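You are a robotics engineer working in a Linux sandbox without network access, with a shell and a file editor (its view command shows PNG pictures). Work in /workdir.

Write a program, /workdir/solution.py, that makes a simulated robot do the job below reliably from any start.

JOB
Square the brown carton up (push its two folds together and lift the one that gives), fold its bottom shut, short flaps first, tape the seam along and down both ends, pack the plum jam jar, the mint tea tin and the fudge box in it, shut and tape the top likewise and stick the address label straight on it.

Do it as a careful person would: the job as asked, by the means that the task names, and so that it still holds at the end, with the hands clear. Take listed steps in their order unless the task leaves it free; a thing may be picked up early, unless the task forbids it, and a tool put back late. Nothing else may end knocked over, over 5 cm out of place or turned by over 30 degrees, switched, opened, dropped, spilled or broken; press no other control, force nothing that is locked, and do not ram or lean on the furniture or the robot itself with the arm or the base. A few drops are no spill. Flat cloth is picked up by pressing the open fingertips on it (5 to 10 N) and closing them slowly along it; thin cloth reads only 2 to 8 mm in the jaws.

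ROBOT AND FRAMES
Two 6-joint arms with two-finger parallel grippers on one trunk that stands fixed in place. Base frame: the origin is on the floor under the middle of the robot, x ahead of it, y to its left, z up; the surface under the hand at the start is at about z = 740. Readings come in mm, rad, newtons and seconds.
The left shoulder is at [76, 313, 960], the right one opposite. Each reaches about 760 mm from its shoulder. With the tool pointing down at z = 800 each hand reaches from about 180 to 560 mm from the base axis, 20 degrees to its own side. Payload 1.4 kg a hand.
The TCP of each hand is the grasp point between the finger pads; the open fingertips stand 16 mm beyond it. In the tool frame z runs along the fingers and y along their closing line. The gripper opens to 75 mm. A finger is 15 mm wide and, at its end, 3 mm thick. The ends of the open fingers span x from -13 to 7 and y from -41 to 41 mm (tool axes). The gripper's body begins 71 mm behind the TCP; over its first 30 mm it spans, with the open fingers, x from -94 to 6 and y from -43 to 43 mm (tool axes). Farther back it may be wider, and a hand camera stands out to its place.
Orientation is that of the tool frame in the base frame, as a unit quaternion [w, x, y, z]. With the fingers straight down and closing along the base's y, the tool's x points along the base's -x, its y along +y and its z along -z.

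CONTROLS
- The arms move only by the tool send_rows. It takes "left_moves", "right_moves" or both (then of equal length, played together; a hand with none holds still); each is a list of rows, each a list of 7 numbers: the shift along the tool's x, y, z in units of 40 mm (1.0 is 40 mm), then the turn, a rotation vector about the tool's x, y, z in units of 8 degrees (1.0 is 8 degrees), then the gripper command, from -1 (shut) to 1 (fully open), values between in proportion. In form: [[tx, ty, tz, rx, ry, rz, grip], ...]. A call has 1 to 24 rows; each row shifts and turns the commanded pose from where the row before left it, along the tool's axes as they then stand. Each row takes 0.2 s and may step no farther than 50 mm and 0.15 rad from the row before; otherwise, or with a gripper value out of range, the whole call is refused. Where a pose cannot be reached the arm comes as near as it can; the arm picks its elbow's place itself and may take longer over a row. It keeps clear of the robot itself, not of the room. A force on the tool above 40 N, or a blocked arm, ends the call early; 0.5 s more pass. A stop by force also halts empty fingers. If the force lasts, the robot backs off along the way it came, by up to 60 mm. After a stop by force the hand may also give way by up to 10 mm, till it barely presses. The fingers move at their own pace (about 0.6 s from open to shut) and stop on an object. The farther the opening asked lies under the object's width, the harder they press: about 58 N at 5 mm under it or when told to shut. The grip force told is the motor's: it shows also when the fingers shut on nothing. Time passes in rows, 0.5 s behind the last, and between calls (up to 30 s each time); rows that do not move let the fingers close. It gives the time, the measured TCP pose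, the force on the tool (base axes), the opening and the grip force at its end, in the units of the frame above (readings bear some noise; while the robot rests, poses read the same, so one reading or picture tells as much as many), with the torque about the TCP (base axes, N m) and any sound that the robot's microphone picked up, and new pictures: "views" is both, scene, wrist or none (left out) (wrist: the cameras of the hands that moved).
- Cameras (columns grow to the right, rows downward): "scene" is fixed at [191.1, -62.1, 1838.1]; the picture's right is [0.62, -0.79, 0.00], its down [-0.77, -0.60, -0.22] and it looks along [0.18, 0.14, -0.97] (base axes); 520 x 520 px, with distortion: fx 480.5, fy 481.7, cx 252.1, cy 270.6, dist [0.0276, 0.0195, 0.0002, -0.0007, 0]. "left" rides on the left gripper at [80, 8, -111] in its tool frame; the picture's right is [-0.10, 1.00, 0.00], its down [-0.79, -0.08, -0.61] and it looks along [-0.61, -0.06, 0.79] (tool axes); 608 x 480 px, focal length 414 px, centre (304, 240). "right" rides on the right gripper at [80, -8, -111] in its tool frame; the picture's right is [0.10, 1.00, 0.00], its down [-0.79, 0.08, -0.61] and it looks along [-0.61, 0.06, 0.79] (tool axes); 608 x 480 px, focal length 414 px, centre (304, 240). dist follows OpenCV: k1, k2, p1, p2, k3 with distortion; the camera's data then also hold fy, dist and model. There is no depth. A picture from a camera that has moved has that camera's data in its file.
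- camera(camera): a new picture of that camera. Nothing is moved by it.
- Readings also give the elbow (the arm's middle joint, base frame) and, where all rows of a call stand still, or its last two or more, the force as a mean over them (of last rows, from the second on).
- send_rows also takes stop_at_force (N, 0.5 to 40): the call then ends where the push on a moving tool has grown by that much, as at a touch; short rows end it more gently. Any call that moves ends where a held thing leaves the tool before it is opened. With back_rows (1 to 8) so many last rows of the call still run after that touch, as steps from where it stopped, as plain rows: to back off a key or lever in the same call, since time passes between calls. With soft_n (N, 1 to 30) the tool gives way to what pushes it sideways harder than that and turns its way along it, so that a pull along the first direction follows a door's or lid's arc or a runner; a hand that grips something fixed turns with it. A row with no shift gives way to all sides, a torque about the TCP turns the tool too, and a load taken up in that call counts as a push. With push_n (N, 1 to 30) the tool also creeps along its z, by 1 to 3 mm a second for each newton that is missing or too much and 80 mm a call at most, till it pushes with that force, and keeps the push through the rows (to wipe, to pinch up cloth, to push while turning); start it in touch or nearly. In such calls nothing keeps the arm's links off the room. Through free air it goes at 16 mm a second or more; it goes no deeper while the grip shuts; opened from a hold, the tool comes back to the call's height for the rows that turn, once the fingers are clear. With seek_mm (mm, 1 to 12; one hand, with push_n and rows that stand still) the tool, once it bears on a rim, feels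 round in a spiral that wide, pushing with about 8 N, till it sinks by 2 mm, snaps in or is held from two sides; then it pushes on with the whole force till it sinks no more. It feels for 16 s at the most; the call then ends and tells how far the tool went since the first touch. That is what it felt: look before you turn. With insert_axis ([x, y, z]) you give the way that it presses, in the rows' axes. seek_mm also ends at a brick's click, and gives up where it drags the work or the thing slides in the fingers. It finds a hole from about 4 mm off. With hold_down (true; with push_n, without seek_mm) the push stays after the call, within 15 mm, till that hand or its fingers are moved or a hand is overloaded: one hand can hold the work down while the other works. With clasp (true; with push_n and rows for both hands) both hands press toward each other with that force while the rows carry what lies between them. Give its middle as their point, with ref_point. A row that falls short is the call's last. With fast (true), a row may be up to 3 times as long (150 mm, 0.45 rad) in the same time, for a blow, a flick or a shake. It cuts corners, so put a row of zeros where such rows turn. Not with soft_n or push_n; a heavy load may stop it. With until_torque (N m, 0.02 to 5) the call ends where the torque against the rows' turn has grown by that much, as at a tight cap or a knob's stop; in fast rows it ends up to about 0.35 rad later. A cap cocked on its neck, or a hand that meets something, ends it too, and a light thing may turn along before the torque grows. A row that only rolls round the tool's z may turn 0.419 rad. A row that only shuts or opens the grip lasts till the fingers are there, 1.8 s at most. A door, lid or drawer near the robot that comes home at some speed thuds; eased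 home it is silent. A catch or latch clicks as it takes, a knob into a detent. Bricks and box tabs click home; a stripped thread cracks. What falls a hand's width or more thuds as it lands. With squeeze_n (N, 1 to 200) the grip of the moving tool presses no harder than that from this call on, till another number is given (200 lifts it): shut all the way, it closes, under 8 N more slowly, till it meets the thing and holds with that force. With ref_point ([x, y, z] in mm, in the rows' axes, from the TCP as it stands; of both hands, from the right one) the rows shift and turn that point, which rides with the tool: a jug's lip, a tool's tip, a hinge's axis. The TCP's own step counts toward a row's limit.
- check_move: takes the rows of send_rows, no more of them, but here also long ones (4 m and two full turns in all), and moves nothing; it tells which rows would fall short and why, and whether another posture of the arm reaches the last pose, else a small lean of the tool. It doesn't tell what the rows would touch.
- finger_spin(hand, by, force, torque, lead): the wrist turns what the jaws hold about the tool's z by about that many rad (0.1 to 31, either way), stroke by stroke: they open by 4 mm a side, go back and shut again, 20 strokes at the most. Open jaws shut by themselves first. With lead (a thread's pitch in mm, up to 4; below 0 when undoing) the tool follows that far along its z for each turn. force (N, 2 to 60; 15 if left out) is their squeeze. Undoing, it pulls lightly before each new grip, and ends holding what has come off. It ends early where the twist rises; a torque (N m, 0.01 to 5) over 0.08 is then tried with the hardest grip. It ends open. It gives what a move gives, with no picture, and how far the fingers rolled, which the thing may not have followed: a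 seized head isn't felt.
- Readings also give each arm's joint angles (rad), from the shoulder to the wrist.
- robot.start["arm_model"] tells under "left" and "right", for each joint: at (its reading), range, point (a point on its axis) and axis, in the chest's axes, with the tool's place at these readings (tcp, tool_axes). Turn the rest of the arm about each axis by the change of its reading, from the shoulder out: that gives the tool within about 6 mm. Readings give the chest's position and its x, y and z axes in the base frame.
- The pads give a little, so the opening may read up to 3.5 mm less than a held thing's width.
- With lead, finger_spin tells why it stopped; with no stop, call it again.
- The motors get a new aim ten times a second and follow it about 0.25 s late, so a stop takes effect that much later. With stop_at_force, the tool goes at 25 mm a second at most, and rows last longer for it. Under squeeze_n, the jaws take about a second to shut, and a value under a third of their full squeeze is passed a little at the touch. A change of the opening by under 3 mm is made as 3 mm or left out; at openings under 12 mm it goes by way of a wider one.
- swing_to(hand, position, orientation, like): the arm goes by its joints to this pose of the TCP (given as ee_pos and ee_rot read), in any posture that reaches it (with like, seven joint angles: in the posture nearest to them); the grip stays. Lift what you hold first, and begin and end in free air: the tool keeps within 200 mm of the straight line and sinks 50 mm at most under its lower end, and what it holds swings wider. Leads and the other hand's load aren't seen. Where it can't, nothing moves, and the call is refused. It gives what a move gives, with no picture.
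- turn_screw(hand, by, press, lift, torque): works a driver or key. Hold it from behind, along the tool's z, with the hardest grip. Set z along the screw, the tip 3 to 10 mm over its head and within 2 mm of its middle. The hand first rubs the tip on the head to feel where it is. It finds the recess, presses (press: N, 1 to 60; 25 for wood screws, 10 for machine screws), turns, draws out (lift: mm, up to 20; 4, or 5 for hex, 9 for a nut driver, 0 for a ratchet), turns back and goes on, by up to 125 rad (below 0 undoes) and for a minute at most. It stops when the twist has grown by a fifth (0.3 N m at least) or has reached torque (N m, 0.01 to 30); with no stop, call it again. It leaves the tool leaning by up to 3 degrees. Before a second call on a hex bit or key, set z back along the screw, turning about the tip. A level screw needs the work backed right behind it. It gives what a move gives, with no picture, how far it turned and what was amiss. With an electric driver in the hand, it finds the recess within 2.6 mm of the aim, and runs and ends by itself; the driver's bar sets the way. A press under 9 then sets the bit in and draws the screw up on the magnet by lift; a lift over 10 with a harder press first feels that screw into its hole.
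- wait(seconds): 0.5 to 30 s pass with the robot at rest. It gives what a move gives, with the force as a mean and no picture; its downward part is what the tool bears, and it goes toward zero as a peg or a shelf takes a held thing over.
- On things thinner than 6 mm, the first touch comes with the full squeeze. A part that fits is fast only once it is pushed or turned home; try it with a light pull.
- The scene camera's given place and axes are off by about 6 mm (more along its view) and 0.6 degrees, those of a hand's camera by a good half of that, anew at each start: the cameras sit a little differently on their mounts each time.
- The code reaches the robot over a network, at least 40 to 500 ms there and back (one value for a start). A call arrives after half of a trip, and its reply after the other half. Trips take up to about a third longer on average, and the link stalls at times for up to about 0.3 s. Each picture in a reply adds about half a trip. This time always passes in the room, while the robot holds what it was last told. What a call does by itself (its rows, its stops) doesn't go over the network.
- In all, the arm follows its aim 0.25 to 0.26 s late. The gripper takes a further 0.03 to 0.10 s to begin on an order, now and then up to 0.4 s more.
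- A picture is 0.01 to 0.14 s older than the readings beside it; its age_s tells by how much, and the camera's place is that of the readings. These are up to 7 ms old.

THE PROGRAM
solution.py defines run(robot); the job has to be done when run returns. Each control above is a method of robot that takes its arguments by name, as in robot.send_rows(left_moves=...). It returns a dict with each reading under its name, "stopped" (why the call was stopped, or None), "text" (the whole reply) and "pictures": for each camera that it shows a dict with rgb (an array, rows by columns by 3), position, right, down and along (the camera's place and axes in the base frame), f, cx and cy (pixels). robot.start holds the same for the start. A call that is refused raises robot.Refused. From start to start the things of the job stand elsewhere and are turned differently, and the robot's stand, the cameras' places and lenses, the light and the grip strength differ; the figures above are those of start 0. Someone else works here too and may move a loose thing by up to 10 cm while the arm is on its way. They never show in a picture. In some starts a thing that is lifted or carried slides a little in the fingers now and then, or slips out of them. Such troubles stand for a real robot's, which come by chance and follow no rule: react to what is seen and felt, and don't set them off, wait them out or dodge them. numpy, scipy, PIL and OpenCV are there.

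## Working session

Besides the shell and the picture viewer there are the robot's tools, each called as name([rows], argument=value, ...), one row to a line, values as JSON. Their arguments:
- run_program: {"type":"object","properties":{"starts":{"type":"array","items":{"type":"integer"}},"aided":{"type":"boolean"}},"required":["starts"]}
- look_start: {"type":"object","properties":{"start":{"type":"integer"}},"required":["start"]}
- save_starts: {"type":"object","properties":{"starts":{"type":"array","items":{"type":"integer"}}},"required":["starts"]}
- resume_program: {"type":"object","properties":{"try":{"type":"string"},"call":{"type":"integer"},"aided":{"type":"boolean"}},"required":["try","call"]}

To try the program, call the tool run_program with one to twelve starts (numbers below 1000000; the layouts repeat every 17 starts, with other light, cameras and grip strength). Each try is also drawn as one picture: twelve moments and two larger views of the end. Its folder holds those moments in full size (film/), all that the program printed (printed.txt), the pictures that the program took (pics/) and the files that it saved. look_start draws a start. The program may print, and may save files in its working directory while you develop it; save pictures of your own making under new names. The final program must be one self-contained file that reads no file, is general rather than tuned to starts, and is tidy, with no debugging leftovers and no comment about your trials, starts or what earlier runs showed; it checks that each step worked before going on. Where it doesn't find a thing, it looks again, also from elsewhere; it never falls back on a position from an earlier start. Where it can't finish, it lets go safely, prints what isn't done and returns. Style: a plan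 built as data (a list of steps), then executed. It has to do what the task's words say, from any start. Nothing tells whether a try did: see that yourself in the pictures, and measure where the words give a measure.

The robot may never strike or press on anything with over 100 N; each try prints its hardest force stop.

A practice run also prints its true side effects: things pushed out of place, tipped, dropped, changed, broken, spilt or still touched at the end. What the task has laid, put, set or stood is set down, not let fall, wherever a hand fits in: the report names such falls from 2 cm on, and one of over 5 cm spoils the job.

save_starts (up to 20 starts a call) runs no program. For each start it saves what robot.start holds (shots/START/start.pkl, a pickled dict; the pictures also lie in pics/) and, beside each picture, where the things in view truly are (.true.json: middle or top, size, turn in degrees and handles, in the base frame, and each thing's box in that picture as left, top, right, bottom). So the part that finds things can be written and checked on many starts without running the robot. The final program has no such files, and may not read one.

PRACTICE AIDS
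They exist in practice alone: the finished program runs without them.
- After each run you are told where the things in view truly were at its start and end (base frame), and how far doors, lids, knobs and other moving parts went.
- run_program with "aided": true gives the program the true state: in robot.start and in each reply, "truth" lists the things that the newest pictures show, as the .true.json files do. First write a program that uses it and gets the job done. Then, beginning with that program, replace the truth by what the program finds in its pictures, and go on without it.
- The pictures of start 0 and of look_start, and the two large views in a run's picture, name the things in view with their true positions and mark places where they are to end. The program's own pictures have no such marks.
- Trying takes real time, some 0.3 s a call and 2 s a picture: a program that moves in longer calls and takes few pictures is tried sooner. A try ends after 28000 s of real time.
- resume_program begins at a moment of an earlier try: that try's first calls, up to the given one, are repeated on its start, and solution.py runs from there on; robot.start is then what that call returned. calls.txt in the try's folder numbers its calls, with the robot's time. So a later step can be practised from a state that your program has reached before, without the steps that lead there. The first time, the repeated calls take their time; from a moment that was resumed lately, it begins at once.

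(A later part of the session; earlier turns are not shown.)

run_program(starts=[201,199,202,193,196,190,203,191,197,194], aided=true)

```text
start 201: the program ran to its end; ended at 743 s after 242 calls; force stops 0; side effects: none; picture: runs/100_start201/film.png
truly, at the start (base frame, mm): brown carton middle [319.0, 164.0, 742.0], turned -99.0 degrees; plum jam jar middle [442.0, 366.0, 778.0], turned 87.0 degrees; brown carton inside top [275.0, 171.0, 818.0], turned -99.0 degrees; mint tea tin middle [449.0, 470.0, 779.0], turned 87.0 degrees; fudge box middle [531.0, 415.0, 764.0], turned 89.0 degrees; address label middle [461.0, -262.0, 815.0], turned -76.0 degrees; brown carton back wall middle [295.0, 16.0, 751.0], turned to 178.0 degrees (shut 90.0, open 0.0); brown carton back bottom flap middle [207.0, 30.0, 751.0], turned to 0.0 degrees (shut 90.0, open 0.0); brown carton back top flap middle [383.0, 2.0, 751.0], turned to 0.0 degrees (shut 90.0, open 0.0); brown carton front bottom flap middle [231.0, 178.0, 742.0], turned to 0.0 degrees (shut 90.0, open 0.0); brown carton left wall middle [324.0, 199.0, 748.0], turned to 2.0 degrees (shut 90.0, open 0.0); brown carton left bottom flap middle [240.0, 212.0, 748.0], turned to 0.0 degrees (shut 90.0, open 0.0); brown carton front top flap middle [406.0, 150.0, 742.0], turned to 0.0 degrees (shut 90.0, open 0.0); brown carton left top flap middle [408.0, 185.0, 748.0], turned to 0.0 degrees (shut 90.0, open 0.0); gift tray middle [486.0, 418.0, 746.0], turned 87.0 degrees; label feeder middle [486.0, -255.0, 777.0], turned -76.0 degrees
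truly, at the end (base frame, mm): brown carton middle [458.0, 206.0, 742.0], turned -95.0 degrees; plum jam jar middle [442.0, 366.0, 778.0], turned 87.0 degrees; brown carton inside top [414.0, 210.0, 818.0], turned -95.0 degrees; mint tea tin middle [449.0, 471.0, 779.0], turned 87.0 degrees; fudge box middle [531.0, 416.0, 764.0], turned 89.0 degrees; address label middle [461.0, -262.0, 815.0], turned -76.0 degrees; brown carton left bottom flap middle [379.0, 273.0, 799.0], turned to 0.5 degrees (shut 90.0, open 0.0); brown carton back bottom flap middle [360.0, 110.0, 852.0], turned to 1.4 degrees (shut 90.0, open 0.0); brown carton left wall middle [464.0, 265.0, 799.0], turned to 45.8 degrees (shut 90.0, open 0.0); brown carton back wall middle [448.0, 102.0, 853.0], turned to 134.2 degrees (shut 90.0, open 0.0); brown carton front bottom flap middle [370.0, 214.0, 742.0], turned to 0.0 degrees (shut 90.0, open 0.0); blue tape gun middle [362.0, -456.0, 769.0], turned -10.0 degrees; brown carton left top flap middle [548.0, 257.0, 799.0], turned to 0.1 degrees (shut 90.0, open 0.0); gift tray middle [486.0, 418.0, 746.0], turned 87.0 degrees; label feeder middle [486.0, -255.0, 777.0], turned -76.0 degrees; brown carton right bottom flap middle [358.0, 52.0, 796.0], turned to 1.0 degrees (shut 90.0, open 0.0)
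truly, parts that move: brown carton back wall turns from 90 (shut) to 0 (open) degrees: 178 at the start, 78.8 to 178 on the way, 134.2 at the end; brown carton back bottom flap turns from 90 (shut) to 0 (open) degrees: 0 at the start, 0 to 5.2 on the way, 1.4 at the end; brown carton back top flap turns from 90 (shut) to 0 (open) degrees: 0 at the start, 0 to 0 on the way, 0 at the end; brown carton front bottom flap turns from 90 (shut) to 0 (open) degrees: 0 at the start, 0 to 1.5 on the way, 0 at the end; brown carton left wall turns from 90 (shut) to 0 (open) degrees: 2 at the start, 2 to 101.2 on the way, 45.8 at the end; brown carton left bottom flap turns from 90 (shut) to 0 (open) degrees: 0 at the start, 0 to 0.7 on the way, 0.5 at the end; brown carton front top flap turns from 90 (shut) to 0 (open) degrees: 0 at the start, 0 to 1 on the way, 1 at the end; brown carton left top flap turns from 90 (shut) to 0 (open) degrees: 0 at the start, 0 to 0.1 on the way, 0.1 at the end

start 199: the program ran to its end; ended at 1570 s after 721 calls; force stops 0; side effects: none; picture: runs/100_start199/film.png
truly, at the start (base frame, mm): brown carton middle [477.0, 86.0, 742.0], turned -82.0 degrees; plum jam jar middle [600.0, 461.0, 778.0], turned -44.0 degrees; brown carton inside top [433.0, 80.0, 818.0], turned -82.0 degrees; mint tea tin middle [676.0, 388.0, 779.0], turned -44.0 degrees; fudge box middle [581.0, 362.0, 764.0], turned -42.0 degrees; address label middle [524.0, -250.0, 815.0], turned -97.0 degrees; brown carton back bottom flap middle [409.0, -75.0, 751.0], turned to 0.0 degrees (shut 90.0, open 0.0); brown carton front bottom flap middle [389.0, 74.0, 742.0], turned to 0.0 degrees (shut 90.0, open 0.0); brown carton left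 bottom flap middle [388.0, 109.0, 748.0], turned to 0.0 degrees (shut 90.0, open 0.0); brown carton back wall middle [497.0, -63.0, 751.0], turned to 178.0 degrees (shut 90.0, open 0.0); brown carton left wall middle [472.0, 121.0, 748.0], turned to 2.0 degrees (shut 90.0, open 0.0); brown carton back top flap middle [585.0, -51.0, 751.0], turned to 0.0 degrees (shut 90.0, open 0.0); brown carton front top flap middle [565.0, 98.0, 742.0], turned to 0.0 degrees (shut 90.0, open 0.0); brown carton left top flap middle [557.0, 132.0, 748.0], turned to 0.0 degrees (shut 90.0, open 0.0); label feeder middle [550.0, -254.0, 777.0], turned -97.0 degrees
truly, at the end (base frame, mm): brown carton middle [481.0, 141.0, 792.0], turned -15.0 degrees; address label middle [459.0, 39.0, 845.0], turned -106.0 degrees; brown carton left top flap middle [393.0, 87.0, 839.0], turned to 90.0 degrees (shut 90.0, open 0.0); brown carton back top flap middle [456.0, 29.0, 843.0], turned to 90.2 degrees (shut 90.0, open 0.0); brown carton front top flap middle [471.0, 105.0, 843.0], turned to 90.3 degrees (shut 90.0, open 0.0); brown carton left wall middle [355.0, 96.0, 792.0], turned to 87.7 degrees (shut 90.0, open 0.0); brown carton back wall middle [446.0, -8.0, 792.0], turned to 92.3 degrees (shut 90.0, open 0.0); brown carton right top flap middle [534.0, 46.0, 839.0], turned to 89.9 degrees (shut 90.0, open 0.0); brown carton right wall middle [571.0, 37.0, 792.0], turned to 87.7 degrees (shut 90.0, open 0.0); label feeder middle [550.0, -254.0, 777.0], turned -97.0 degrees; gift tray middle [612.0, 394.0, 746.0], turned -44.0 degrees; blue tape gun middle [501.0, -418.0, 769.0], turned 1.0 degrees
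truly, parts that move: brown carton back bottom flap turns from 90 (shut) to 0 (open) degrees: 0 at the start, -4.3 to 90.3 on the way, 90 at the end; brown carton front bottom flap turns from 90 (shut) to 0 (open) degrees: 0 at the start, 0 to 90.3 on the way, 90 at the end; brown carton left bottom flap turns from 90 (shut) to 0 (open) degrees: 0 at the start, 0 to 101 on the way, 89.7 at the end; brown carton back wall turns from 90 (shut) to 0 (open) degrees: 178 at the start, 45 to 178 on the way, 92.3 at the end; brown carton left wall turns from 90 (shut) to 0 (open) degrees: 2 at the start, 2 to 135 on the way, 87.7 at the end; brown carton back top flap turns from 90 (shut) to 0 (open) degrees: 0 at the start, -2.1 to 90.3 on the way, 90.2 at the end; brown carton front top flap turns from 90 (shut) to 0 (open) degrees: 0 at the start, -0.1 to 90.3 on the way, 90.3 at the end; brown carton left top flap turns from 90 (shut) to 0 (open) degrees: 0 at the start, 0 to 162.4 on the way, 90 at the end

start 202: the program ran to its end; ended at 1933 s after 843 calls; force stops 0; side effects: none; picture: runs/100_start202/film.png
truly, at the start (base frame, mm): brown carton middle [354.0, 110.0, 742.0], turned -110.0 degrees; plum jam jar middle [383.0, 449.0, 778.0], turned -59.0 degrees; brown carton inside top [312.0, 126.0, 818.0], turned -110.0 degrees; mint tea tin middle [438.0, 359.0, 779.0], turned -59.0 degrees; fudge box middle [339.0, 357.0, 764.0], turned -57.0 degrees; address label middle [405.0, -262.0, 815.0], turned -97.0 degrees; brown carton back bottom flap middle [219.0, 0.0, 751.0], turned to 0.0 degrees (shut 90.0, open 0.0); brown carton back wall middle [303.0, -31.0, 751.0], turned to 178.0 degrees (shut 90.0, open 0.0);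 brown carton left bottom flap middle [286.0, 172.0, 748.0], turned to 0.0 degrees (shut 90.0, open 0.0); brown carton front bottom flap middle [270.0, 141.0, 742.0], turned to 0.0 degrees (shut 90.0, open 0.0); brown carton back top flap middle [386.0, -61.0, 751.0], turned to 0.0 degrees (shut 90.0, open 0.0); brown carton left wall middle [366.0, 143.0, 748.0], turned to 2.0 degrees (shut 90.0, open 0.0); gift tray middle [377.0, 381.0, 746.0], turned -59.0 degrees; brown carton front top flap middle [437.0, 80.0, 742.0], turned to 0.0 degrees (shut 90.0, open 0.0); brown carton left top flap middle [446.0, 114.0, 748.0], turned to 0.0 degrees (shut 90.0, open 0.0); label feeder middle [431.0, -265.0, 777.0], turned -97.0 degrees
truly, at the end (base frame, mm): brown carton middle [420.0, 161.0, 792.0], turned 5.0 degrees; mint tea tin middle [515.0, 58.0, 782.0], turned -93.0 degrees; fudge box middle [438.0, 83.0, 767.0], turned 5.0 degrees; address label middle [405.0, -262.0, 815.0], turned -97.0 degrees; blue tape gun middle [325.0, -419.0, 769.0], turned -10.0 degrees; brown carton front top flap middle [423.0, 134.0, 870.0], turned to 45.6 degrees (shut 90.0, open 0.0); label feeder middle [431.0, -265.0, 777.0], turned -97.0 degrees; gift tray middle [377.0, 381.0, 746.0], turned -59.0 degrees; brown carton left top flap middle [357.0, 80.0, 840.0], turned to 88.6 degrees (shut 90.0, open 0.0); brown carton left wall middle [319.0, 74.0, 792.0], turned to 87.5 degrees (shut 90.0, open 0.0); brown carton back top flap middle [438.0, 39.0, 866.0], turned to 52.8 degrees (shut 90.0, open 0.0); brown carton right top flap middle [504.0, 90.0, 840.0], turned to 88.7 degrees (shut 90.0, open 0.0)
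truly, parts that move: brown carton back bottom flap turns from 90 (shut) to 0 (open) degrees: 0 at the start, -5.1 to 90.3 on the way, 90 at the end; brown carton back wall turns from 90 (shut) to 0 (open) degrees: 178 at the start, 45 to 178 on the way, 92.5 at the end; brown carton left bottom flap turns from 90 (shut) to 0 (open) degrees: 0 at the start, 0 to 104.6 on the way, 89.8 at the end; brown carton front bottom flap turns from 90 (shut) to 0 (open) degrees: 0 at the start, 0 to 90.3 on the way, 90 at the end; brown carton back top flap turns from 90 (shut) to 0 (open) degrees: 0 at the start, -0.4 to 90.3 on the way, 52.8 at the end; brown carton left wall turns from 90 (shut) to 0 (open) degrees: 2 at the start, 2 to 135 on the way, 87.5 at the end; brown carton front top flap turns from 90 (shut) to 0 (open) degrees: 0 at the start, -0.3 to 90 on the way, 45.6 at the end; brown carton left top flap turns from 90 (shut) to 0 (open) degrees: 0 at the start, 0 to 161 on the way, 88.6 at the end

start 193: the program ran to its end; ended at 1837 s after 854 calls; force stops 0; side effects: none; picture: runs/100_start193/film.png
truly, at the start (base frame, mm): plum jam jar middle [514.0, 402.0, 778.0], turned 101.0 degrees; brown carton inside top [393.0, 178.0, 818.0], turned -96.0 degrees; mint tea tin middle [494.0, 505.0, 779.0], turned 101.0 degrees; fudge box middle [587.0, 472.0, 764.0], turned 103.0 degrees; address label middle [535.0, -198.0, 815.0], turned -97.0 degrees; brown carton back bottom flap middle [332.0, 34.0, 751.0], turned to 0.0 degrees (shut 90.0, open 0.0); brown carton back wall middle [421.0, 24.0, 751.0], turned to 178.0 degrees (shut 90.0, open 0.0); brown carton front bottom flap middle [349.0, 183.0, 742.0], turned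 to 0.0 degrees (shut 90.0, open 0.0); brown carton left bottom flap middle [357.0, 217.0, 748.0], turned to 0.0 degrees (shut 90.0, open 0.0); brown carton back top flap middle [509.0, 14.0, 751.0], turned to 0.0 degrees (shut 90.0, open 0.0); brown carton left wall middle [441.0, 208.0, 748.0], turned to 2.0 degrees (shut 90.0, open 0.0); brown carton front top flap middle [526.0, 163.0, 742.0], turned to 0.0 degrees (shut 90.0, open 0.0); brown carton left top flap middle [525.0, 199.0, 748.0], turned to 0.0 degrees (shut 90.0, open 0.0); label feeder middle [561.0, -201.0, 777.0], turned -97.0 degrees; gift tray middle [543.0, 463.0, 746.0], turned 101.0 degrees
truly, at the end (base frame, mm): brown carton middle [495.0, 135.0, 792.0], turned -14.0 degrees; address label middle [476.0, 35.0, 845.0], turned -104.0 degrees; brown carton left top flap middle [408.0, 79.0, 839.0], turned to 89.9 degrees (shut 90.0, open 0.0); brown carton back top flap middle [473.0, 21.0, 843.0], turned to 90.2 degrees (shut 90.0, open 0.0); brown carton front top flap middle [486.0, 98.0, 843.0], turned to 90.2 degrees (shut 90.0, open 0.0); brown carton left wall middle [371.0, 86.0, 792.0], turned to 87.8 degrees (shut 90.0, open 0.0); brown carton back wall middle [464.0, -16.0, 792.0], turned to 92.2 degrees (shut 90.0, open 0.0); brown carton right top flap middle [551.0, 41.0, 839.0], turned to 89.9 degrees (shut 90.0, open 0.0); brown carton back bottom flap middle [473.0, 21.0, 742.0], turned to 90.0 degrees (shut 90.0, open 0.0); label feeder middle [560.0, -201.0, 777.0], turned -96.0 degrees; brown carton right wall middle [588.0, 33.0, 792.0], turned to 87.8 degrees (shut 90.0, open 0.0); blue tape gun middle [444.0, -377.0, 769.0], turned -11.0 degrees; gift tray middle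 [543.0, 464.0, 746.0], turned 101.0 degrees
truly, parts that move: brown carton back bottom flap turns from 90 (shut) to 0 (open) degrees: 0 at the start, -4.9 to 90.3 on the way, 90 at the end; brown carton back wall turns from 90 (shut) to 0 (open) degrees: 178 at the start, 45 to 178 on the way, 92.2 at the end; brown carton front bottom flap turns from 90 (shut) to 0 (open) degrees: 0 at the start, -1.6 to 90.3 on the way, 90 at the end; brown carton left bottom flap turns from 90 (shut) to 0 (open) degrees: 0 at the start, 0 to 103.8 on the way, 89.8 at the end; brown carton back top flap turns from 90 (shut) to 0 (open) degrees: 0 at the start, -2.7 to 90.3 on the way, 90.2 at the end; brown carton left wall turns from 90 (shut) to 0 (open) degrees: 2 at the start, 2 to 135 on the way, 87.8 at the end; brown carton front top flap turns from 90 (shut) to 0 (open) degrees: 0 at the start, -1 to 90.3 on the way, 90.2 at the end; brown carton left top flap turns from 90 (shut) to 0 (open) degrees: 0 at the start, -0.7 to 160.8 on the way, 89.9 at the end

start 196: the program ran to its end; ended at 1707 s after 769 calls; force stops 2, the hardest at 42 N; side effects: none; picture: runs/100_start196/film.png
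truly, at the start (base frame, mm): brown carton middle [355.0, 100.0, 742.0], turned -90.0 degrees; plum jam jar middle [471.0, 364.0, 778.0], turned 102.0 degrees; brown carton inside top [310.0, 100.0, 818.0], turned -90.0 degrees; mint tea tin middle [450.0, 467.0, 779.0], turned 102.0 degrees; fudge box middle [543.0, 435.0, 764.0], turned 104.0 degrees; address label middle [424.0, -255.0, 815.0], turned -90.0 degrees; brown carton back bottom flap middle [266.0, -50.0, 751.0], turned to 0.0 degrees (shut 90.0, open 0.0); brown carton front bottom flap middle [266.0, 100.0, 742.0], turned to 0.0 degrees (shut 90.0, open 0.0); brown carton back wall middle [355.0, -50.0, 751.0], turned to 178.0 degrees (shut 90.0, open 0.0); brown carton left bottom flap middle [270.0, 135.0, 748.0], turned to 0.0 degrees (shut 90.0, open 0.0); brown carton left wall middle [355.0, 135.0, 748.0], turned to 2.0 degrees (shut 90.0, open 0.0); brown carton back top flap middle [444.0, -50.0, 751.0], turned to 0.0 degrees (shut 90.0, open 0.0); brown carton front top flap middle [444.0, 100.0, 742.0], turned to 0.0 degrees (shut 90.0, open 0.0); brown carton left top flap middle [440.0, 135.0, 748.0], turned to 0.0 degrees (shut 90.0, open 0.0); label feeder middle [450.0, -255.0, 777.0], turned -90.0 degrees; gift tray middle [499.0, 426.0, 746.0], turned 102.0 degrees
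truly, at the end (base frame, mm): brown carton middle [462.0, 144.0, 792.0], turned -15.0 degrees; address label middle [435.0, 43.0, 845.0], turned -105.0 degrees; brown carton left top flap middle [372.0, 89.0, 839.0], turned to 90.0 degrees (shut 90.0, open 0.0); brown carton back top flap middle [433.0, 32.0, 843.0], turned to 90.3 degrees (shut 90.0, open 0.0); brown carton front top flap middle [453.0, 107.0, 843.0], turned to 90.3 degrees (shut 90.0, open 0.0); brown carton left wall middle [335.0, 99.0, 792.0], turned to 89.8 degrees (shut 90.0, open 0.0); brown carton back wall middle [423.0, -4.0, 792.0], turned to 90.2 degrees (shut 90.0, open 0.0); brown carton right top flap middle [514.0, 51.0, 839.0], turned to 90.0 degrees (shut 90.0, open 0.0); label feeder middle [450.0, -255.0, 777.0], turned -90.0 degrees; brown carton back bottom flap middle [433.0, 32.0, 742.0], turned to 90.0 degrees (shut 90.0, open 0.0); brown carton right wall middle [551.0, 41.0, 792.0], turned to 89.8 degrees (shut 90.0, open 0.0); gift tray middle [499.0, 426.0, 746.0], turned 102.0 degrees; blue tape gun middle [392.0, -408.0, 769.0], turned -1.0 degrees; carton leaflet middle [730.0, -95.0, 873.0], turned -90.0 degrees
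truly, parts that move: brown carton back bottom flap turns from 90 (shut) to 0 (open) degrees: 0 at the start, -4.9 to 90.3 on the way, 90 at the end; brown carton front bottom flap turns from 90 (shut) to 0 (open) degrees: 0 at the start, 0 to 90.3 on the way, 90 at the end; brown carton back wall turns from 90 (shut) to 0 (open) degrees: 178 at the start, 45 to 178 on the way, 90.2 at the end; brown carton left bottom flap turns from 90 (shut) to 0 (open) degrees: 0 at the start, 0 to 105.5 on the way, 89.7 at the end; brown carton left wall turns from 90 (shut) to 0 (open) degrees: 2 at the start, 2 to 135 on the way, 89.8 at the end; brown carton back top flap turns from 90 (shut) to 0 (open) degrees: 0 at the start, -8.8 to 90.3 on the way, 90.3 at the end; brown carton front top flap turns from 90 (shut) to 0 (open) degrees: 0 at the start, -0.4 to 90.3 on the way, 90.3 at the end; brown carton left top flap turns from 90 (shut) to 0 (open) degrees: 0 at the start, 0 to 162.6 on the way, 90 at the end

start 190: the program ran to its end; ended at 1516 s after 706 calls; force stops 0; side effects: none; picture: runs/100_start190/film.png
truly, at the start (base frame, mm): brown carton middle [466.0, 23.0, 742.0], turned -114.0 degrees; plum jam jar middle [590.0, 258.0, 778.0], turned 178.0 degrees; brown carton inside top [426.0, 41.0, 818.0], turned -114.0 degrees; mint tea tin middle [485.0, 262.0, 779.0], turned 178.0 degrees; fudge box middle [538.0, 345.0, 764.0], turned -180.0 degrees; address label middle [534.0, -308.0, 815.0], turned -95.0 degrees; brown carton back bottom flap middle [324.0, -78.0, 751.0], turned to 0.0 degrees (shut 90.0, open 0.0); brown carton back wall middle [405.0, -114.0, 751.0], turned to 178.0 degrees (shut 90.0, open 0.0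); brown carton front bottom flap middle [385.0, 59.0, 742.0], turned to 0.0 degrees (shut 90.0, open 0.0); brown carton left bottom flap middle [403.0, 90.0, 748.0], turned to 0.0 degrees (shut 90.0, open 0.0); brown carton back top flap middle [486.0, -150.0, 751.0], turned to 0.0 degrees (shut 90.0, open 0.0); brown carton left wall middle [481.0, 55.0, 748.0], turned to 2.0 degrees (shut 90.0, open 0.0); brown carton front top flap middle [547.0, -14.0, 742.0], turned to 0.0 degrees (shut 90.0, open 0.0); brown carton left top flap middle [558.0, 20.0, 748.0], turned to 0.0 degrees (shut 90.0, open 0.0); gift tray middle [536.0, 300.0, 746.0], turned 178.0 degrees; label feeder middle [560.0, -310.0, 777.0], turned -95.0 degrees
truly, at the end (base frame, mm): brown carton middle [471.0, 155.0, 792.0], turned -19.0 degrees; address label middle [438.0, 55.0, 845.0], turned -109.0 degrees; brown carton left top flap middle [377.0, 107.0, 839.0], turned to 90.0 degrees (shut 90.0, open 0.0); brown carton back top flap middle [435.0, 45.0, 843.0], turned to 90.3 degrees (shut 90.0, open 0.0); brown carton left wall middle [341.0, 119.0, 792.0], turned to 88.9 degrees (shut 90.0, open 0.0); brown carton front top flap middle [458.0, 119.0, 843.0], turned to 90.3 degrees (shut 90.0, open 0.0); brown carton back wall middle [422.0, 9.0, 792.0], turned to 91.1 degrees (shut 90.0, open 0.0); brown carton right top flap middle [516.0, 57.0, 839.0], turned to 90.0 degrees (shut 90.0, open 0.0); brown carton back bottom flap middle [435.0, 45.0, 742.0], turned to 90.0 degrees (shut 90.0, open 0.0); brown carton right wall middle [552.0, 45.0, 792.0], turned to 88.9 degrees (shut 90.0, open 0.0); gift tray middle [536.0, 300.0, 746.0], turned 178.0 degrees; label feeder middle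 [560.0, -310.0, 777.0], turned -95.0 degrees
truly, parts that move: brown carton back bottom flap turns from 90 (shut) to 0 (open) degrees: 0 at the start, -5.1 to 90.3 on the way, 90 at the end; brown carton back wall turns from 90 (shut) to 0 (open) degrees: 178 at the start, 45 to 178 on the way, 91.1 at the end; brown carton front bottom flap turns from 90 (shut) to 0 (open) degrees: 0 at the start, 0 to 90.3 on the way, 90 at the end; brown carton left bottom flap turns from 90 (shut) to 0 (open) degrees: 0 at the start, 0 to 104 on the way, 89.7 at the end; brown carton back top flap turns from 90 (shut) to 0 (open) degrees: 0 at the start, -3.7 to 90.3 on the way, 90.3 at the end; brown carton left wall turns from 90 (shut) to 0 (open) degrees: 2 at the start, 2 to 135 on the way, 88.9 at the end; brown carton front top flap turns from 90 (shut) to 0 (open) degrees: 0 at the start, -0.9 to 90.3 on the way, 90.3 at the end; brown carton left top flap turns from 90 (shut) to 0 (open) degrees: 0 at the start, 0 to 163.5 on the way, 90 at the end

start 203: the program ran to its end; ended at 1626 s after 723 calls; force stops 0; side effects: none; picture: runs/100_start203/film.png
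truly, at the start (base frame, mm): plum jam jar middle [617.0, 356.0, 778.0], turned -118.0 degrees; brown carton inside top [406.0, -4.0, 818.0], turned -93.0 degrees; mint tea tin middle [567.0, 263.0, 779.0], turned -118.0 degrees; fudge box middle [516.0, 348.0, 764.0], turned -116.0 degrees; address label middle [460.0, -367.0, 815.0], turned -88.0 degrees; brown carton back bottom flap middle [355.0, -152.0, 751.0], turned to 0.0 degrees (shut 90.0, open 0.0); brown carton front bottom flap middle [362.0, -2.0, 742.0], turned to 0.0 degrees (shut 90.0, open 0.0); brown carton left bottom flap middle [367.0, 33.0, 748.0], turned to 0.0 degrees (shut 90.0, open 0.0); brown carton back wall middle [443.0, -156.0, 751.0], turned to 178.0 degrees (shut 90.0, open 0.0); brown carton left wall middle [452.0, 29.0, 748.0], turned to 2.0 degrees (shut 90.0, open 0.0); brown carton back top flap middle [532.0, -160.0, 751.0], turned to 0.0 degrees (shut 90.0, open 0.0); brown carton front top flap middle [539.0, -11.0, 742.0], turned to 0.0 degrees (shut 90.0, open 0.0); brown carton left top flap middle [537.0, 25.0, 748.0], turned to 0.0 degrees (shut 90.0, open 0.0); label feeder middle [486.0, -366.0, 777.0], turned -88.0 degrees; gift tray middle [556.0, 326.0, 746.0], turned -118.0 degrees
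truly, at the end (base frame, mm): brown carton middle [458.0, 126.0, 792.0], turned -14.0 degrees; address label middle [441.0, 27.0, 845.0], turned -104.0 degrees; brown carton back top flap middle [433.0, 13.0, 843.0], turned to 90.3 degrees (shut 90.0, open 0.0); brown carton left top flap middle [369.0, 69.0, 839.0], turned to 90.0 degrees (shut 90.0, open 0.0); brown carton front top flap middle [449.0, 88.0, 843.0], turned to 90.3 degrees (shut 90.0, open 0.0); brown carton back wall middle [424.0, -24.0, 792.0], turned to 91.2 degrees (shut 90.0, open 0.0); brown carton left wall middle [332.0, 77.0, 792.0], turned to 88.8 degrees (shut 90.0, open 0.0); brown carton right top flap middle [512.0, 32.0, 839.0], turned to 90.0 degrees (shut 90.0, open 0.0); brown carton back bottom flap middle [433.0, 13.0, 742.0], turned to 90.0 degrees (shut 90.0, open 0.0); brown carton right wall middle [549.0, 24.0, 792.0], turned to 88.8 degrees (shut 90.0, open 0.0); label feeder middle [486.0, -366.0, 777.0], turned -88.0 degrees; gift tray middle [556.0, 326.0, 746.0], turned -118.0 degrees
truly, parts that move: brown carton back bottom flap turns from 90 (shut) to 0 (open) degrees: 0 at the start, -4.5 to 90.3 on the way, 90 at the end; brown carton front bottom flap turns from 90 (shut) to 0 (open) degrees: 0 at the start, 0 to 90.3 on the way, 90 at the end; brown carton left bottom flap turns from 90 (shut) to 0 (open) degrees: 0 at the start, 0 to 106.8 on the way, 89.8 at the end; brown carton back wall turns from 90 (shut) to 0 (open) degrees: 178 at the start, 45 to 178 on the way, 91.2 at the end; brown carton left wall turns from 90 (shut) to 0 (open) degrees: 2 at the start, 2 to 135 on the way, 88.8 at the end; brown carton back top flap turns from 90 (shut)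 to 0 (open) degrees: 0 at the start, -4.2 to 90.3 on the way, 90.3 at the end; brown carton front top flap turns from 90 (shut) to 0 (open) degrees: 0 at the start, -1.3 to 90.3 on the way, 90.3 at the end; brown carton left top flap turns from 90 (shut) to 0 (open) degrees: 0 at the start, 0 to 161.9 on the way, 90 at the end

start 191: the program ran to its end; ended at 1916 s after 844 calls; force stops 0; side effects: none; picture: runs/100_start191/film.png
truly, at the start (base frame, mm): brown carton middle [400.0, 92.0, 742.0], turned -92.0 degrees; plum jam jar middle [444.0, 467.0, 778.0], turned -49.0 degrees; brown carton inside top [356.0, 94.0, 818.0], turned -92.0 degrees; mint tea tin middle [513.0, 389.0, 779.0], turned -49.0 degrees; fudge box middle [416.0, 370.0, 764.0], turned -47.0 degrees; address label middle [465.0, -257.0, 815.0], turned -78.0 degrees; brown carton back bottom flap middle [306.0, -54.0, 751.0], turned to 0.0 degrees (shut 90.0, open 0.0); brown carton back wall middle [395.0, -58.0, 751.0], turned to 178.0 degrees (shut 90.0, open 0.0); brown carton front bottom flap middle [311.0, 95.0, 742.0], turned to 0.0 degrees (shut 90.0, open 0.0); brown carton left bottom flap middle [317.0, 130.0, 748.0], turned to 0.0 degrees (shut 90.0, open 0.0); brown carton back top flap middle [483.0, -61.0, 751.0], turned to 0.0 degrees (shut 90.0, open 0.0); brown carton left wall middle [402.0, 127.0, 748.0], turned to 2.0 degrees (shut 90.0, open 0.0); brown carton front top flap middle [489.0, 89.0, 742.0], turned to 0.0 degrees (shut 90.0, open 0.0); brown carton left top flap middle [486.0, 124.0, 748.0], turned to 0.0 degrees (shut 90.0, open 0.0); label feeder middle [490.0, -251.0, 777.0], turned -78.0 degrees; gift tray middle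 [450.0, 400.0, 746.0], turned -49.0 degrees
truly, at the end (base frame, mm): brown carton middle [467.0, 118.0, 792.0], turned -13.0 degrees; address label middle [447.0, 12.0, 845.0], turned -102.0 degrees; brown carton left top flap middle [379.0, 60.0, 839.0], turned to 90.0 degrees (shut 90.0, open 0.0); brown carton back top flap middle [443.0, 5.0, 843.0], turned to 90.2 degrees (shut 90.0, open 0.0); brown carton front top flap middle [458.0, 81.0, 843.0], turned to 90.3 degrees (shut 90.0, open 0.0); brown carton left wall middle [342.0, 68.0, 792.0], turned to 89.0 degrees (shut 90.0, open 0.0); brown carton back wall middle [434.0, -32.0, 792.0], turned to 91.0 degrees (shut 90.0, open 0.0); brown carton right top flap middle [522.0, 26.0, 839.0], turned to 90.0 degrees (shut 90.0, open 0.0); label feeder middle [491.0, -251.0, 777.0], turned -77.0 degrees; brown carton right wall middle [559.0, 18.0, 792.0], turned to 89.0 degrees (shut 90.0, open 0.0); gift tray middle [450.0, 400.0, 746.0], turned -49.0 degrees; blue tape gun middle [344.0, -456.0, 769.0], turned -2.0 degrees
truly, parts that move: brown carton back bottom flap turns from 90 (shut) to 0 (open) degrees: 0 at the start, -4.9 to 90.3 on the way, 90 at the end; brown carton back wall turns from 90 (shut) to 0 (open) degrees: 178 at the start, 45 to 178 on the way, 91 at the end; brown carton front bottom flap turns from 90 (shut) to 0 (open) degrees: 0 at the start, 0 to 90.3 on the way, 90 at the end; brown carton left bottom flap turns from 90 (shut) to 0 (open) degrees: 0 at the start, 0 to 99.6 on the way, 89.7 at the end; brown carton back top flap turns from 90 (shut) to 0 (open) degrees: 0 at the start, -1.4 to 90.3 on the way, 90.2 at the end; brown carton left wall turns from 90 (shut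) to 0 (open) degrees: 2 at the start, 2 to 135 on the way, 89 at the end; brown carton front top flap turns from 90 (shut) to 0 (open) degrees: 0 at the start, -0.2 to 90.3 on the way, 90.3 at the end; brown carton left top flap turns from 90 (shut) to 0 (open) degrees: 0 at the start, 0 to 158.4 on the way, 90 at the end

start 197: the program ran to its end; ended at 480 s after 180 calls; force stops 0; side effects: pk carton is still touched; picture: runs/100_start197/film.png
truly, at the start (base frame, mm): brown carton middle [449.0, 54.0, 742.0], turned -93.0 degrees; plum jam jar middle [568.0, 406.0, 778.0], turned -66.0 degrees; brown carton inside top [404.0, 57.0, 818.0], turned -93.0 degrees; mint tea tin middle [611.0, 310.0, 779.0], turned -66.0 degrees; fudge box middle [513.0, 320.0, 764.0], turned -64.0 degrees; address label middle [485.0, -311.0, 815.0], turned -96.0 degrees; brown carton back bottom flap middle [352.0, -91.0, 751.0], turned to 0.0 degrees (shut 90.0, open 0.0); brown carton back wall middle [441.0, -95.0, 751.0], turned to 178.0 degrees (shut 90.0, open 0.0); brown carton front bottom flap middle [360.0, 59.0, 742.0], turned to 0.0 degrees (shut 90.0, open 0.0); brown carton left bottom flap middle [366.0, 94.0, 748.0], turned to 0.0 degrees (shut 90.0, open 0.0); brown carton left wall middle [451.0, 89.0, 748.0], turned to 2.0 degrees (shut 90.0, open 0.0); gift tray middle [554.0, 339.0, 746.0], turned -66.0 degrees; brown carton back top flap middle [530.0, -100.0, 751.0], turned to 0.0 degrees (shut 90.0, open 0.0); brown carton front top flap middle [538.0, 50.0, 742.0], turned to 0.0 degrees (shut 90.0, open 0.0); brown carton left top flap middle [536.0, 85.0, 748.0], turned to 0.0 degrees (shut 90.0, open 0.0); label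 feeder middle [511.0, -314.0, 777.0], turned -96.0 degrees
truly, at the end (base frame, mm): brown carton middle [241.0, -281.0, 830.0], turned -122.0 degrees; plum jam jar middle [568.0, 406.0, 778.0], turned -66.0 degrees; brown carton inside top [262.0, -294.0, 915.0], turned -122.0 degrees; mint tea tin middle [611.0, 310.0, 779.0], turned -66.0 degrees; fudge box middle [513.0, 320.0, 764.0], turned -64.0 degrees; address label middle [491.0, -311.0, 834.0], turned -96.0 degrees; brown carton back bottom flap middle [263.0, -334.0, 998.0], turned to -1.1 degrees (shut 90.0, open 0.0); brown carton back wall middle [315.0, -367.0, 934.0], turned to 103.2 degrees (shut 90.0, open 0.0); brown carton right bottom flap middle [168.0, -388.0, 942.0], turned to -0.7 degrees (shut 90.0, open 0.0); brown carton left bottom flap middle [287.0, -198.0, 943.0], turned to 0.1 degrees (shut 90.0, open 0.0); brown carton right wall middle [219.0, -419.0, 882.0], turned to 76.8 degrees (shut 90.0, open 0.0); brown carton back top flap middle [367.0, -399.0, 870.0], turned to 1.0 degrees (shut 90.0, open 0.0); brown carton left wall middle [337.0, -229.0, 882.0], turned to 76.8 degrees (shut 90.0, open 0.0); brown carton front bottom flap middle [189.0, -248.0, 893.0], turned to 0.1 degrees (shut 90.0, open 0.0); brown carton right top flap middle [269.0, -450.0, 821.0], turned to 0.0 degrees (shut 90.0, open 0.0); brown carton left top flap middle [387.0, -260.0, 821.0], turned to 0.3 degrees (shut 90.0, open 0.0)
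truly, parts that move: brown carton back bottom flap turns from 90 (shut) to 0 (open) degrees: 0 at the start, -4.9 to 4.8 on the way, -1.1 at the end; brown carton back wall turns from 90 (shut) to 0 (open) degrees: 178 at the start, 45 to 178 on the way, 103.2 at the end; brown carton front bottom flap turns from 90 (shut) to 0 (open) degrees: 0 at the start, 0 to 0.6 on the way, 0.1 at the end; brown carton left bottom flap turns from 90 (shut) to 0 (open) degrees: 0 at the start, 0 to 0.1 on the way, 0.1 at the end; brown carton left wall turns from 90 (shut) to 0 (open) degrees: 2 at the start, 2 to 135 on the way, 76.8 at the end; brown carton back top flap turns from 90 (shut) to 0 (open) degrees: 0 at the start, 0 to 1.1 on the way, 1 at the end; brown carton front top flap turns from 90 (shut) to 0 (open) degrees: 0 at the start, 0 to 2.5 on the way, 2.5 at the end; brown carton left top flap turns from 90 (shut) to 0 (open) degrees: 0 at the start, 0 to 0.3 on the way, 0.3 at the end

start 194: the program ran to its end; ended at 1611 s after 754 calls; force stops 0; side effects: none; picture: runs/100_start194/film.png
truly, at the start (base frame, mm): brown carton middle [521.0, 78.0, 742.0], turned -70.0 degrees; plum jam jar middle [443.0, 323.0, 778.0], turned 57.0 degrees; brown carton inside top [480.0, 63.0, 818.0], turned -70.0 degrees; mint tea tin middle [499.0, 412.0, 779.0], turned 57.0 degrees; fudge box middle [544.0, 324.0, 764.0], turned 59.0 degrees; address label middle [559.0, -257.0, 815.0], turned -98.0 degrees; brown carton front bottom flap middle [438.0, 47.0, 742.0], turned to 0.0 degrees (shut 90.0, open 0.0); brown carton left bottom flap middle [430.0, 82.0, 748.0], turned to 0.0 degrees (shut 90.0, open 0.0); brown carton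 back bottom flap middle [490.0, -93.0, 751.0], turned to 0.0 degrees (shut 90.0, open 0.0); brown carton right bottom flap middle [506.0, -125.0, 744.0], turned to -0.0 degrees (shut 90.0, open 0.0); brown carton left wall middle [509.0, 111.0, 748.0], turned to 2.0 degrees (shut 90.0, open 0.0); brown carton back wall middle [574.0, -62.0, 751.0], turned to 178.0 degrees (shut 90.0, open 0.0); gift tray middle [506.0, 348.0, 746.0], turned 57.0 degrees; brown carton left top flap middle [589.0, 141.0, 748.0], turned to 0.0 degrees (shut 90.0, open 0.0); label feeder middle [585.0, -260.0, 777.0], turned -98.0 degrees; brown carton front top flap middle [605.0, 109.0, 742.0], turned to 0.0 degrees (shut 90.0, open 0.0)
truly, at the end (base frame, mm): brown carton middle [491.0, 122.0, 792.0], turned -18.0 degrees; address label middle [460.0, 22.0, 845.0], turned -109.0 degrees; brown carton left top flap middle [397.0, 73.0, 839.0], turned to 90.0 degrees (shut 90.0, open 0.0); brown carton back top flap middle [456.0, 12.0, 843.0], turned to 90.3 degrees (shut 90.0, open 0.0); brown carton left wall middle [361.0, 84.0, 792.0], turned to 89.3 degrees (shut 90.0, open 0.0); brown carton front top flap middle [479.0, 86.0, 843.0], turned to 90.3 degrees (shut 90.0, open 0.0); brown carton back wall middle [444.0, -24.0, 792.0], turned to 90.7 degrees (shut 90.0, open 0.0); brown carton right top flap middle [537.0, 25.0, 839.0], turned to 90.0 degrees (shut 90.0, open 0.0); brown carton back bottom flap middle [456.0, 12.0, 742.0], turned to 90.0 degrees (shut 90.0, open 0.0); brown carton right wall middle [573.0, 13.0, 792.0], turned to 89.3 degrees (shut 90.0, open 0.0); label feeder middle [585.0, -260.0, 777.0], turned -98.0 degrees; gift tray middle [506.0, 348.0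, 746.0], turned 57.0 degrees
truly, parts that move: brown carton front bottom flap turns from 90 (shut) to 0 (open) degrees: 0 at the start, 0 to 90.3 on the way, 90 at the end; brown carton left bottom flap turns from 90 (shut) to 0 (open) degrees: 0 at the start, 0 to 108.9 on the way, 89.8 at the end; brown carton back bottom flap turns from 90 (shut) to 0 (open) degrees: 0 at the start, -10.4 to 90.3 on the way, 90 at the end; brown carton right bottom flap turns from 90 (shut) to 0 (open) degrees: -0 at the start, -0.6 to 163.2 on the way, 89.7 at the end; brown carton left wall turns from 90 (shut) to 0 (open) degrees: 2 at the start, 2 to 135 on the way, 89.3 at the end; brown carton back wall turns from 90 (shut) to 0 (open) degrees: 178 at the start, 45 to 178 on the way, 90.7 at the end; brown carton left top flap turns from 90 (shut) to 0 (open) degrees: 0 at the start, 0 to 159.7 on the way, 90 at the end; brown carton front top flap turns from 90 (shut) to 0 (open) degrees: 0 at the start, -0.2 to 90.3 on the way, 90.3 at the end
```

```bash
cd /workdir; tools/t 100 | cut -c1-120 | uniq; grep -h 'roller\| gun \[' runs/100_*/out.txt | tr -s ' ' | sed 's/\[ /[/g; s/gun \[0. 0. 0.\] //' | tr '\n' ';' | tr -s ' ' | cut -c1-1900
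```

```text
## 190 (L3) DONE
13: NOTE 309 heard: snap
27: NOTE 628 heard: snap, rip, snap, rip, snap
## 191 (L4) DONE
13: NOTE 354 right hand out of reach, approached as far as the arm can: row 1 (row 1: the arm can
13: NOTE 401 heard: snap
14: NOTE 411 heard: thud
14: the gun slipped out of the fingers
19: the plum jam jar met something on its way into the carton
27: NOTE 755 heard: snap
## 193 (L6) DONE
3: the fingertip missed the lower flap's rim
13: NOTE 348 heard: snap
19: the plum jam jar met something on its way into the carton
27: NOTE 710 heard: snap
27: the strip did not run in one piece
27: NOTE 778 heard: snap
## 194 (L7) DONE
13: NOTE 345 heard: snap
19: the plum jam jar met something on its way into the carton
27: NOTE 677 heard: snap
## 196 (L9) DONE
13: NOTE 327 heard: snap
27: NOTE 663 heard: snap, rip, snap
30: STOP 715 2 (right hand): the force on the tool passed its limit at 42 N (the readings are fr
30: the fingers missed the label
30: STOP 730 2 (right hand): the force on the tool passed its limit at 40 N (the readings are fr
30: the fingers missed the label
## 197 (L10) LEFT OFF stand the carton bottom up I cannot see how the work stands
6: the carton does not stand as it should
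## 199 (L12) DONE
13: NOTE 327 heard: snap
14: NOTE 343 right hand out of reach, approached as far as the arm can: row 1 (row 1: the arm can
27: NOTE 644 heard: snap, rip, snap
## 201 (L14) LEFT OFF set the carton square no room for the carton
5: NOTE 212 left hand out of reach, approached as far as the arm can: row 15 (row 15: the arm wo
5: no room for the carton
## 202 (L15) LEFT OFF tape the top the right arm cannot reach
4: the left arm cannot reach
13: NOTE 325 heard: snap
27: the right arm cannot reach
## 203 (L16) DONE
13: NOTE 326 heard: snap
27: NOTE 646 heard: snap, rip, snap, rip, snap, rip, snap
 err [-5.1 -0.3 -2.6]; roller [-117.4 5. -13.6] [77.4 -0.6 4.8]; gun [-8.3 0. -0.7] err [4.4 1.9 1.2]; roller [-117.9 4.4 -20. ] [88.3 -0.4 3.2]; gun [9.7 0. -2.6] err [1.5 0.9 2.1]; roller [-115.1 7. -18.8] [87.9 -0.4 3.9]; err [-6.5 -0.6 3.1]; roller [-120.2 3.7 -18.3] [88.3 -5.3 2. ]; err [-1.6 2. -2.1]; roller [-113.8 6. -21.9] [79.8 -1.2 4. ]; gun [6.2 0. -0.3] err [-8.1 -0.1 -2.1]; roller [-116.8 -1.6 -20.3] [88.1 -1.7 1.1]; err [-0.4 0. -0.9]; roller [-120.1 2.5 -15.8] [112.9 -10.5 -10.7]; gun [-6.4 0. -1.3] err [2.8 -2.2 0.8]; roller [-117.3 3.4 -16.5] [80.8 -2.7 5.5]; err [1.5 -2.3 3.9]; roller [-120.1 3.5 -19.1] [88.1 -1.9 3.7]; err [-1.2 -0.1 -1.1]; roller [-113.8 5.1 -17.7] [79.9 -3.8 5.4]; err [0.3 0.7 0.5]; roller [-117.9 1.8 -18.3] [88.5 -1.7 3. ]; err [-0.8 3. 1.4]; roller [-115.3 4.7 -19.9] [79.1 -1.9 3.2]; gun [-7.4 0. 0.7] err [6.8 -0.8 0.3]; roller [-117.7 1.8 -18.1] [89.3 -0.3 1.9]; err [-0.7 -0.5 -1.6]; roller [-117.2 5.4 -17.8] [76.9 -2.3 3.8]; gun [-1.3 0. -7. ] err [-1.5 1. -0.5]; roller [-115.1 5.7 -19.5] [79.9 -0.6 2.6]; err [-1.7 3.8 0.7]; roller [-117.2 5.3 -20.2] [87.5 -2.7 0.8];
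```

```bash
cd /workdir && awk '/^-- 5/,0' runs/100_start197/out.txt | cut -c1-150; tail -22 runs/100_start197/trace.txt | cut -c1-100; awk '/^-- 2 /,0' runs/100_start201/out.txt | cut -c1-250 | uniq | head -40
```

```text
-- 5 set the carton square
     149 [445 43 817] y-90 sh78 [0 0 0 0]
== mark 6 call 149 t 393.4 real 755
-- 6 stand the carton bottom up
trouble as I look at the work: the carton does not stand as it should
trouble as I look at the work: the carton does not stand as it should
GAVE UP I cannot see how the work stands
LEFT OFF stand the carton bottom up I cannot see how the work stands
148 travel:707 t393 r [ 345.4 -114.5 1028.4] F[-0.6 -0.9 1.4] w75
150 travel:707 t416 l [ 291.9 351.7 1083.1] F[ 0.3 -0.3 -0.4] w0
151 travel:707 t421 r [305.9 80.1 893.9] F[ 1.7 -0.1 0.2] w40
152 stand_up:1493 t422 r [334.6 82.3 894.9] F[ 0.6 0.3 -0.5] w40
153 stand_up:1493 t424 r [352.8 86.5 889.7] F[-0.2 -0. -0.2] w40
154 stand_up:1493 t425 r [366.9 90.2 889.9] F[-0.2 -0.1 0.6] w40
155 can:30 t426 r [367.9 90.9 896.8] F[-0.1 0.2 -2.2] w3
156 stand_up:1495 t432 r [ 412.1 -5.1 1010.7] F[0.4 0.7 0.5] w3
157 stand_up:1495 t434 r [414.5 -28.3 961.9] F[ 0.7 0.4 -1. ] w3
158 release:658 t435 r [414.6 -28.1 961.9] F[ 0.7 0.3 -1. ] w3
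159 release:659 t436 r [414.5 -27.6 961. ] F[ 0.4 0.2 -0.2] w30
160 release:660 t438 r [369. -18.3 993.7] F[-0.5 0. 1. ] w30
161 swing:676 t439 r [369.1 -18.1 993.8] F[-0.6 0. 1. ] w30
162 travel:707 t443 r [ 307.8 -350.1 1073.3] F[ 2.5 0.2 -0.5] w2
166 travel:707 t448 l [ 234.9 119.4 1033.4] F[ 0.2 -0.6 -0.9] w75
168 travel:707 t450 r [ 225.6 -215.8 1032.3] F[-0.7 -1.2 1. ] w75
170 travel:707 t460 l [ 290.1 350.2 1075.8] F[-2.1 0.1 2.1] w0
171 travel:707 t462 r [ 315.2 -351.6 1081.9] F[ 1. 0.4 -1.1] w0
175 travel:707 t466 l [ 227.4 123.4 1030.7] F[ 0.7 -1.2 -1.4] w75
177 travel:707 t469 r [ 217.9 -221.3 1030.1] F[ 0.1 -0.4 0.4] w75
179 travel:707 t477 l [ 291.1 349.1 1077.6] F[-2.6 0.2 2.8] w0
180 travel:707 t479 r [ 314.1 -352.4 1080.9] F[ 2.7 0.3 -3.1] w0
-- 2 draw the flat carton within reach
     70 [425 47 746] y-90 sh2 [0 0 0 0]
== mark 3 call 70 t 201.2 real 543
-- 3 lift the fold that gives
     felt 3.2 4.0
     96 [434 54 761] y-90 sh14 [0 0 0 0]
== mark 4 call 96 t 265.9 real 622
-- 4 push the folds together
     felt 2.0
     121 [434 75 793] y-90 sh42 [0 0 0 0]
== mark 5 call 121 t 336.6 real 723
-- 5 set the carton square
     146 [403 112 746] y-90 sh2 [0 0 0 0] | err 5 0° sh-3 fl[0 0 0 0]
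-- 2 draw the flat carton within reach
     160 [435 37 746] y-90 sh2 [0 0 0 0] | err 6 1° sh-3 fl[0 0 0 0]
== mark 3 call 160 t 493.2 real 1036
-- 3 lift the fold that gives
     felt 2.8 3.9
     186 [441 48 768] y-90 sh19 [0 0 0 0]
== mark 4 call 186 t 559.1 real 1121
-- 4 push the folds together
     felt 2.0
     211 [441 75 800] y-90 sh49 [0 0 0 0]
== mark 5 call 211 t 629.0 real 1217
-- 5 set the carton square
  NOTE 212 left hand out of reach, approached as far as the arm can: row 15 (row 15: the arm would meet the robot's body; short by 10.0 mm and 0.035 rad)
     238 [452 154 798] y-90 sh46 [0 0 0 0]
-- 5 set the carton square
trouble as I set the carton square: no room for the carton
-- 5 set the carton square
trouble as I set the carton square: no room for the carton
-- 5 set the carton square
trouble as I set the carton square: no room for the carton
-- 5 set the carton square
trouble as I set the carton square: no room for the carton
-- 5 set the carton square
trouble as I set the carton square: no room for the carton
GAVE UP no room for the carton
LEFT OFF set the carton square no room for the carton
```

```bash
cd /workdir && awk '/^-- 25/,0' runs/100_start202/out.txt | cut -c1-150 | head -24; awk '/^-- 4 /,/^-- 5/' runs/100_start202/out.txt | cut -c1-150 | head; awk '/^-- 30/,0' runs/100_start196/out.txt | cut -c1-150; awk '$1>=708 && $1<=716' runs/100_start196/trace.txt | cut -c1-100
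```

```text
-- 25 fold the top's second long flap
     591 [429 85 794] y5 sh93 [53 87 44 90]
== mark 26 call 591 t 1426.7 real 2392
-- 26 bring the top within the tape gun's reach
-- 27 tape the top
trouble as I tape the top: the right arm cannot reach
     623 [428 85 794] y5 sh93 [52 87 44 90]
-- 27 tape the top
     629 locate gun True [ 207.9 -489.4   21. ] err [-5.1 -0.4  1. ]
trouble as I tape the top: the right arm cannot reach
     655 [429 85 794] y5 sh93 [53 88 44 89]
-- 27 tape the top
     661 locate gun True [ 201.6 -489.3   20.9] err [-5.4 -0.3  0.9]
trouble as I tape the top: the right arm cannot reach
     688 [429 85 794] y5 sh93 [53 87 44 89]
-- 27 tape the top
     695 locate gun True [ 196.2 -489.8   20.6] err [-5.8  0.2  0.6]
     698 see_near gun True [ 197.3 -489.6   19.7] err [-4.7  0.4 -0.3]
trouble as I tape the top: the right arm cannot reach
     722 [429 85 794] y5 sh93 [53 87 44 90]
-- 27 tape the top
     729 locate gun True [ 195.5 -490.3   19.7] err [-4.5 -0.3  0.7]
trouble as I tape the top: the right arm cannot reach
     756 [428 86 794] y5 sh93 [53 87 44 90]
-- 4 push the folds together
     felt 2.9
trouble as I push the folds together: the left arm cannot reach
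     122 [447 62 794] y-90 sh43 [0 0 0 0]
== mark 5 call 122 t 315.5 real 757
-- 5 set the carton square
-- 30 stick the label on
  STOP 715 stopped in row 2 (right hand): the force on the tool passed its limit at 42 N (the readings are from after the stop); the commanded pose is
trouble as I stick the label on: the fingers missed the label
-- 30 stick the label on
  STOP 730 stopped in row 2 (right hand): the force on the tool passed its limit at 40 N (the readings are from after the stop); the commanded pose is
trouble as I stick the label on: the fingers missed the label
-- 30 stick the label on
== mark 31 call 761 t 1697.1 real 2725
-- 31 take the hands away
     769 [441 71 794] y-15 sh90 [90 90 90 89]
== mark 32 call 769 t 1706.8 real 2737
DONE
710 travel:707 t1604 r [ 331.4 -263.3 842.7] F[ 2.5 -0.5 -2.9] w34
712 peel_label:2122 t1606 r [ 353.2 -264.5 828.8] F[-4.8 1.4 5.9] w34
713 peel_label:2122 t1607 r [ 368.8 -262.3 824. ] F[-1.1 0.2 1.3] w34
714 peel_label:2122 t1608 r [ 380.4 -261.6 818. ] F[ 2. -0.7 -2.8] w34
715 can:30 t1609 r [ 396.1 -257.8 837.8] F[ 6.9 -2. -10.3] w0
716 release:658 t1610 r [ 395.9 -257.9 837.9] F[ 0.1 -0. -0.1] w0
```

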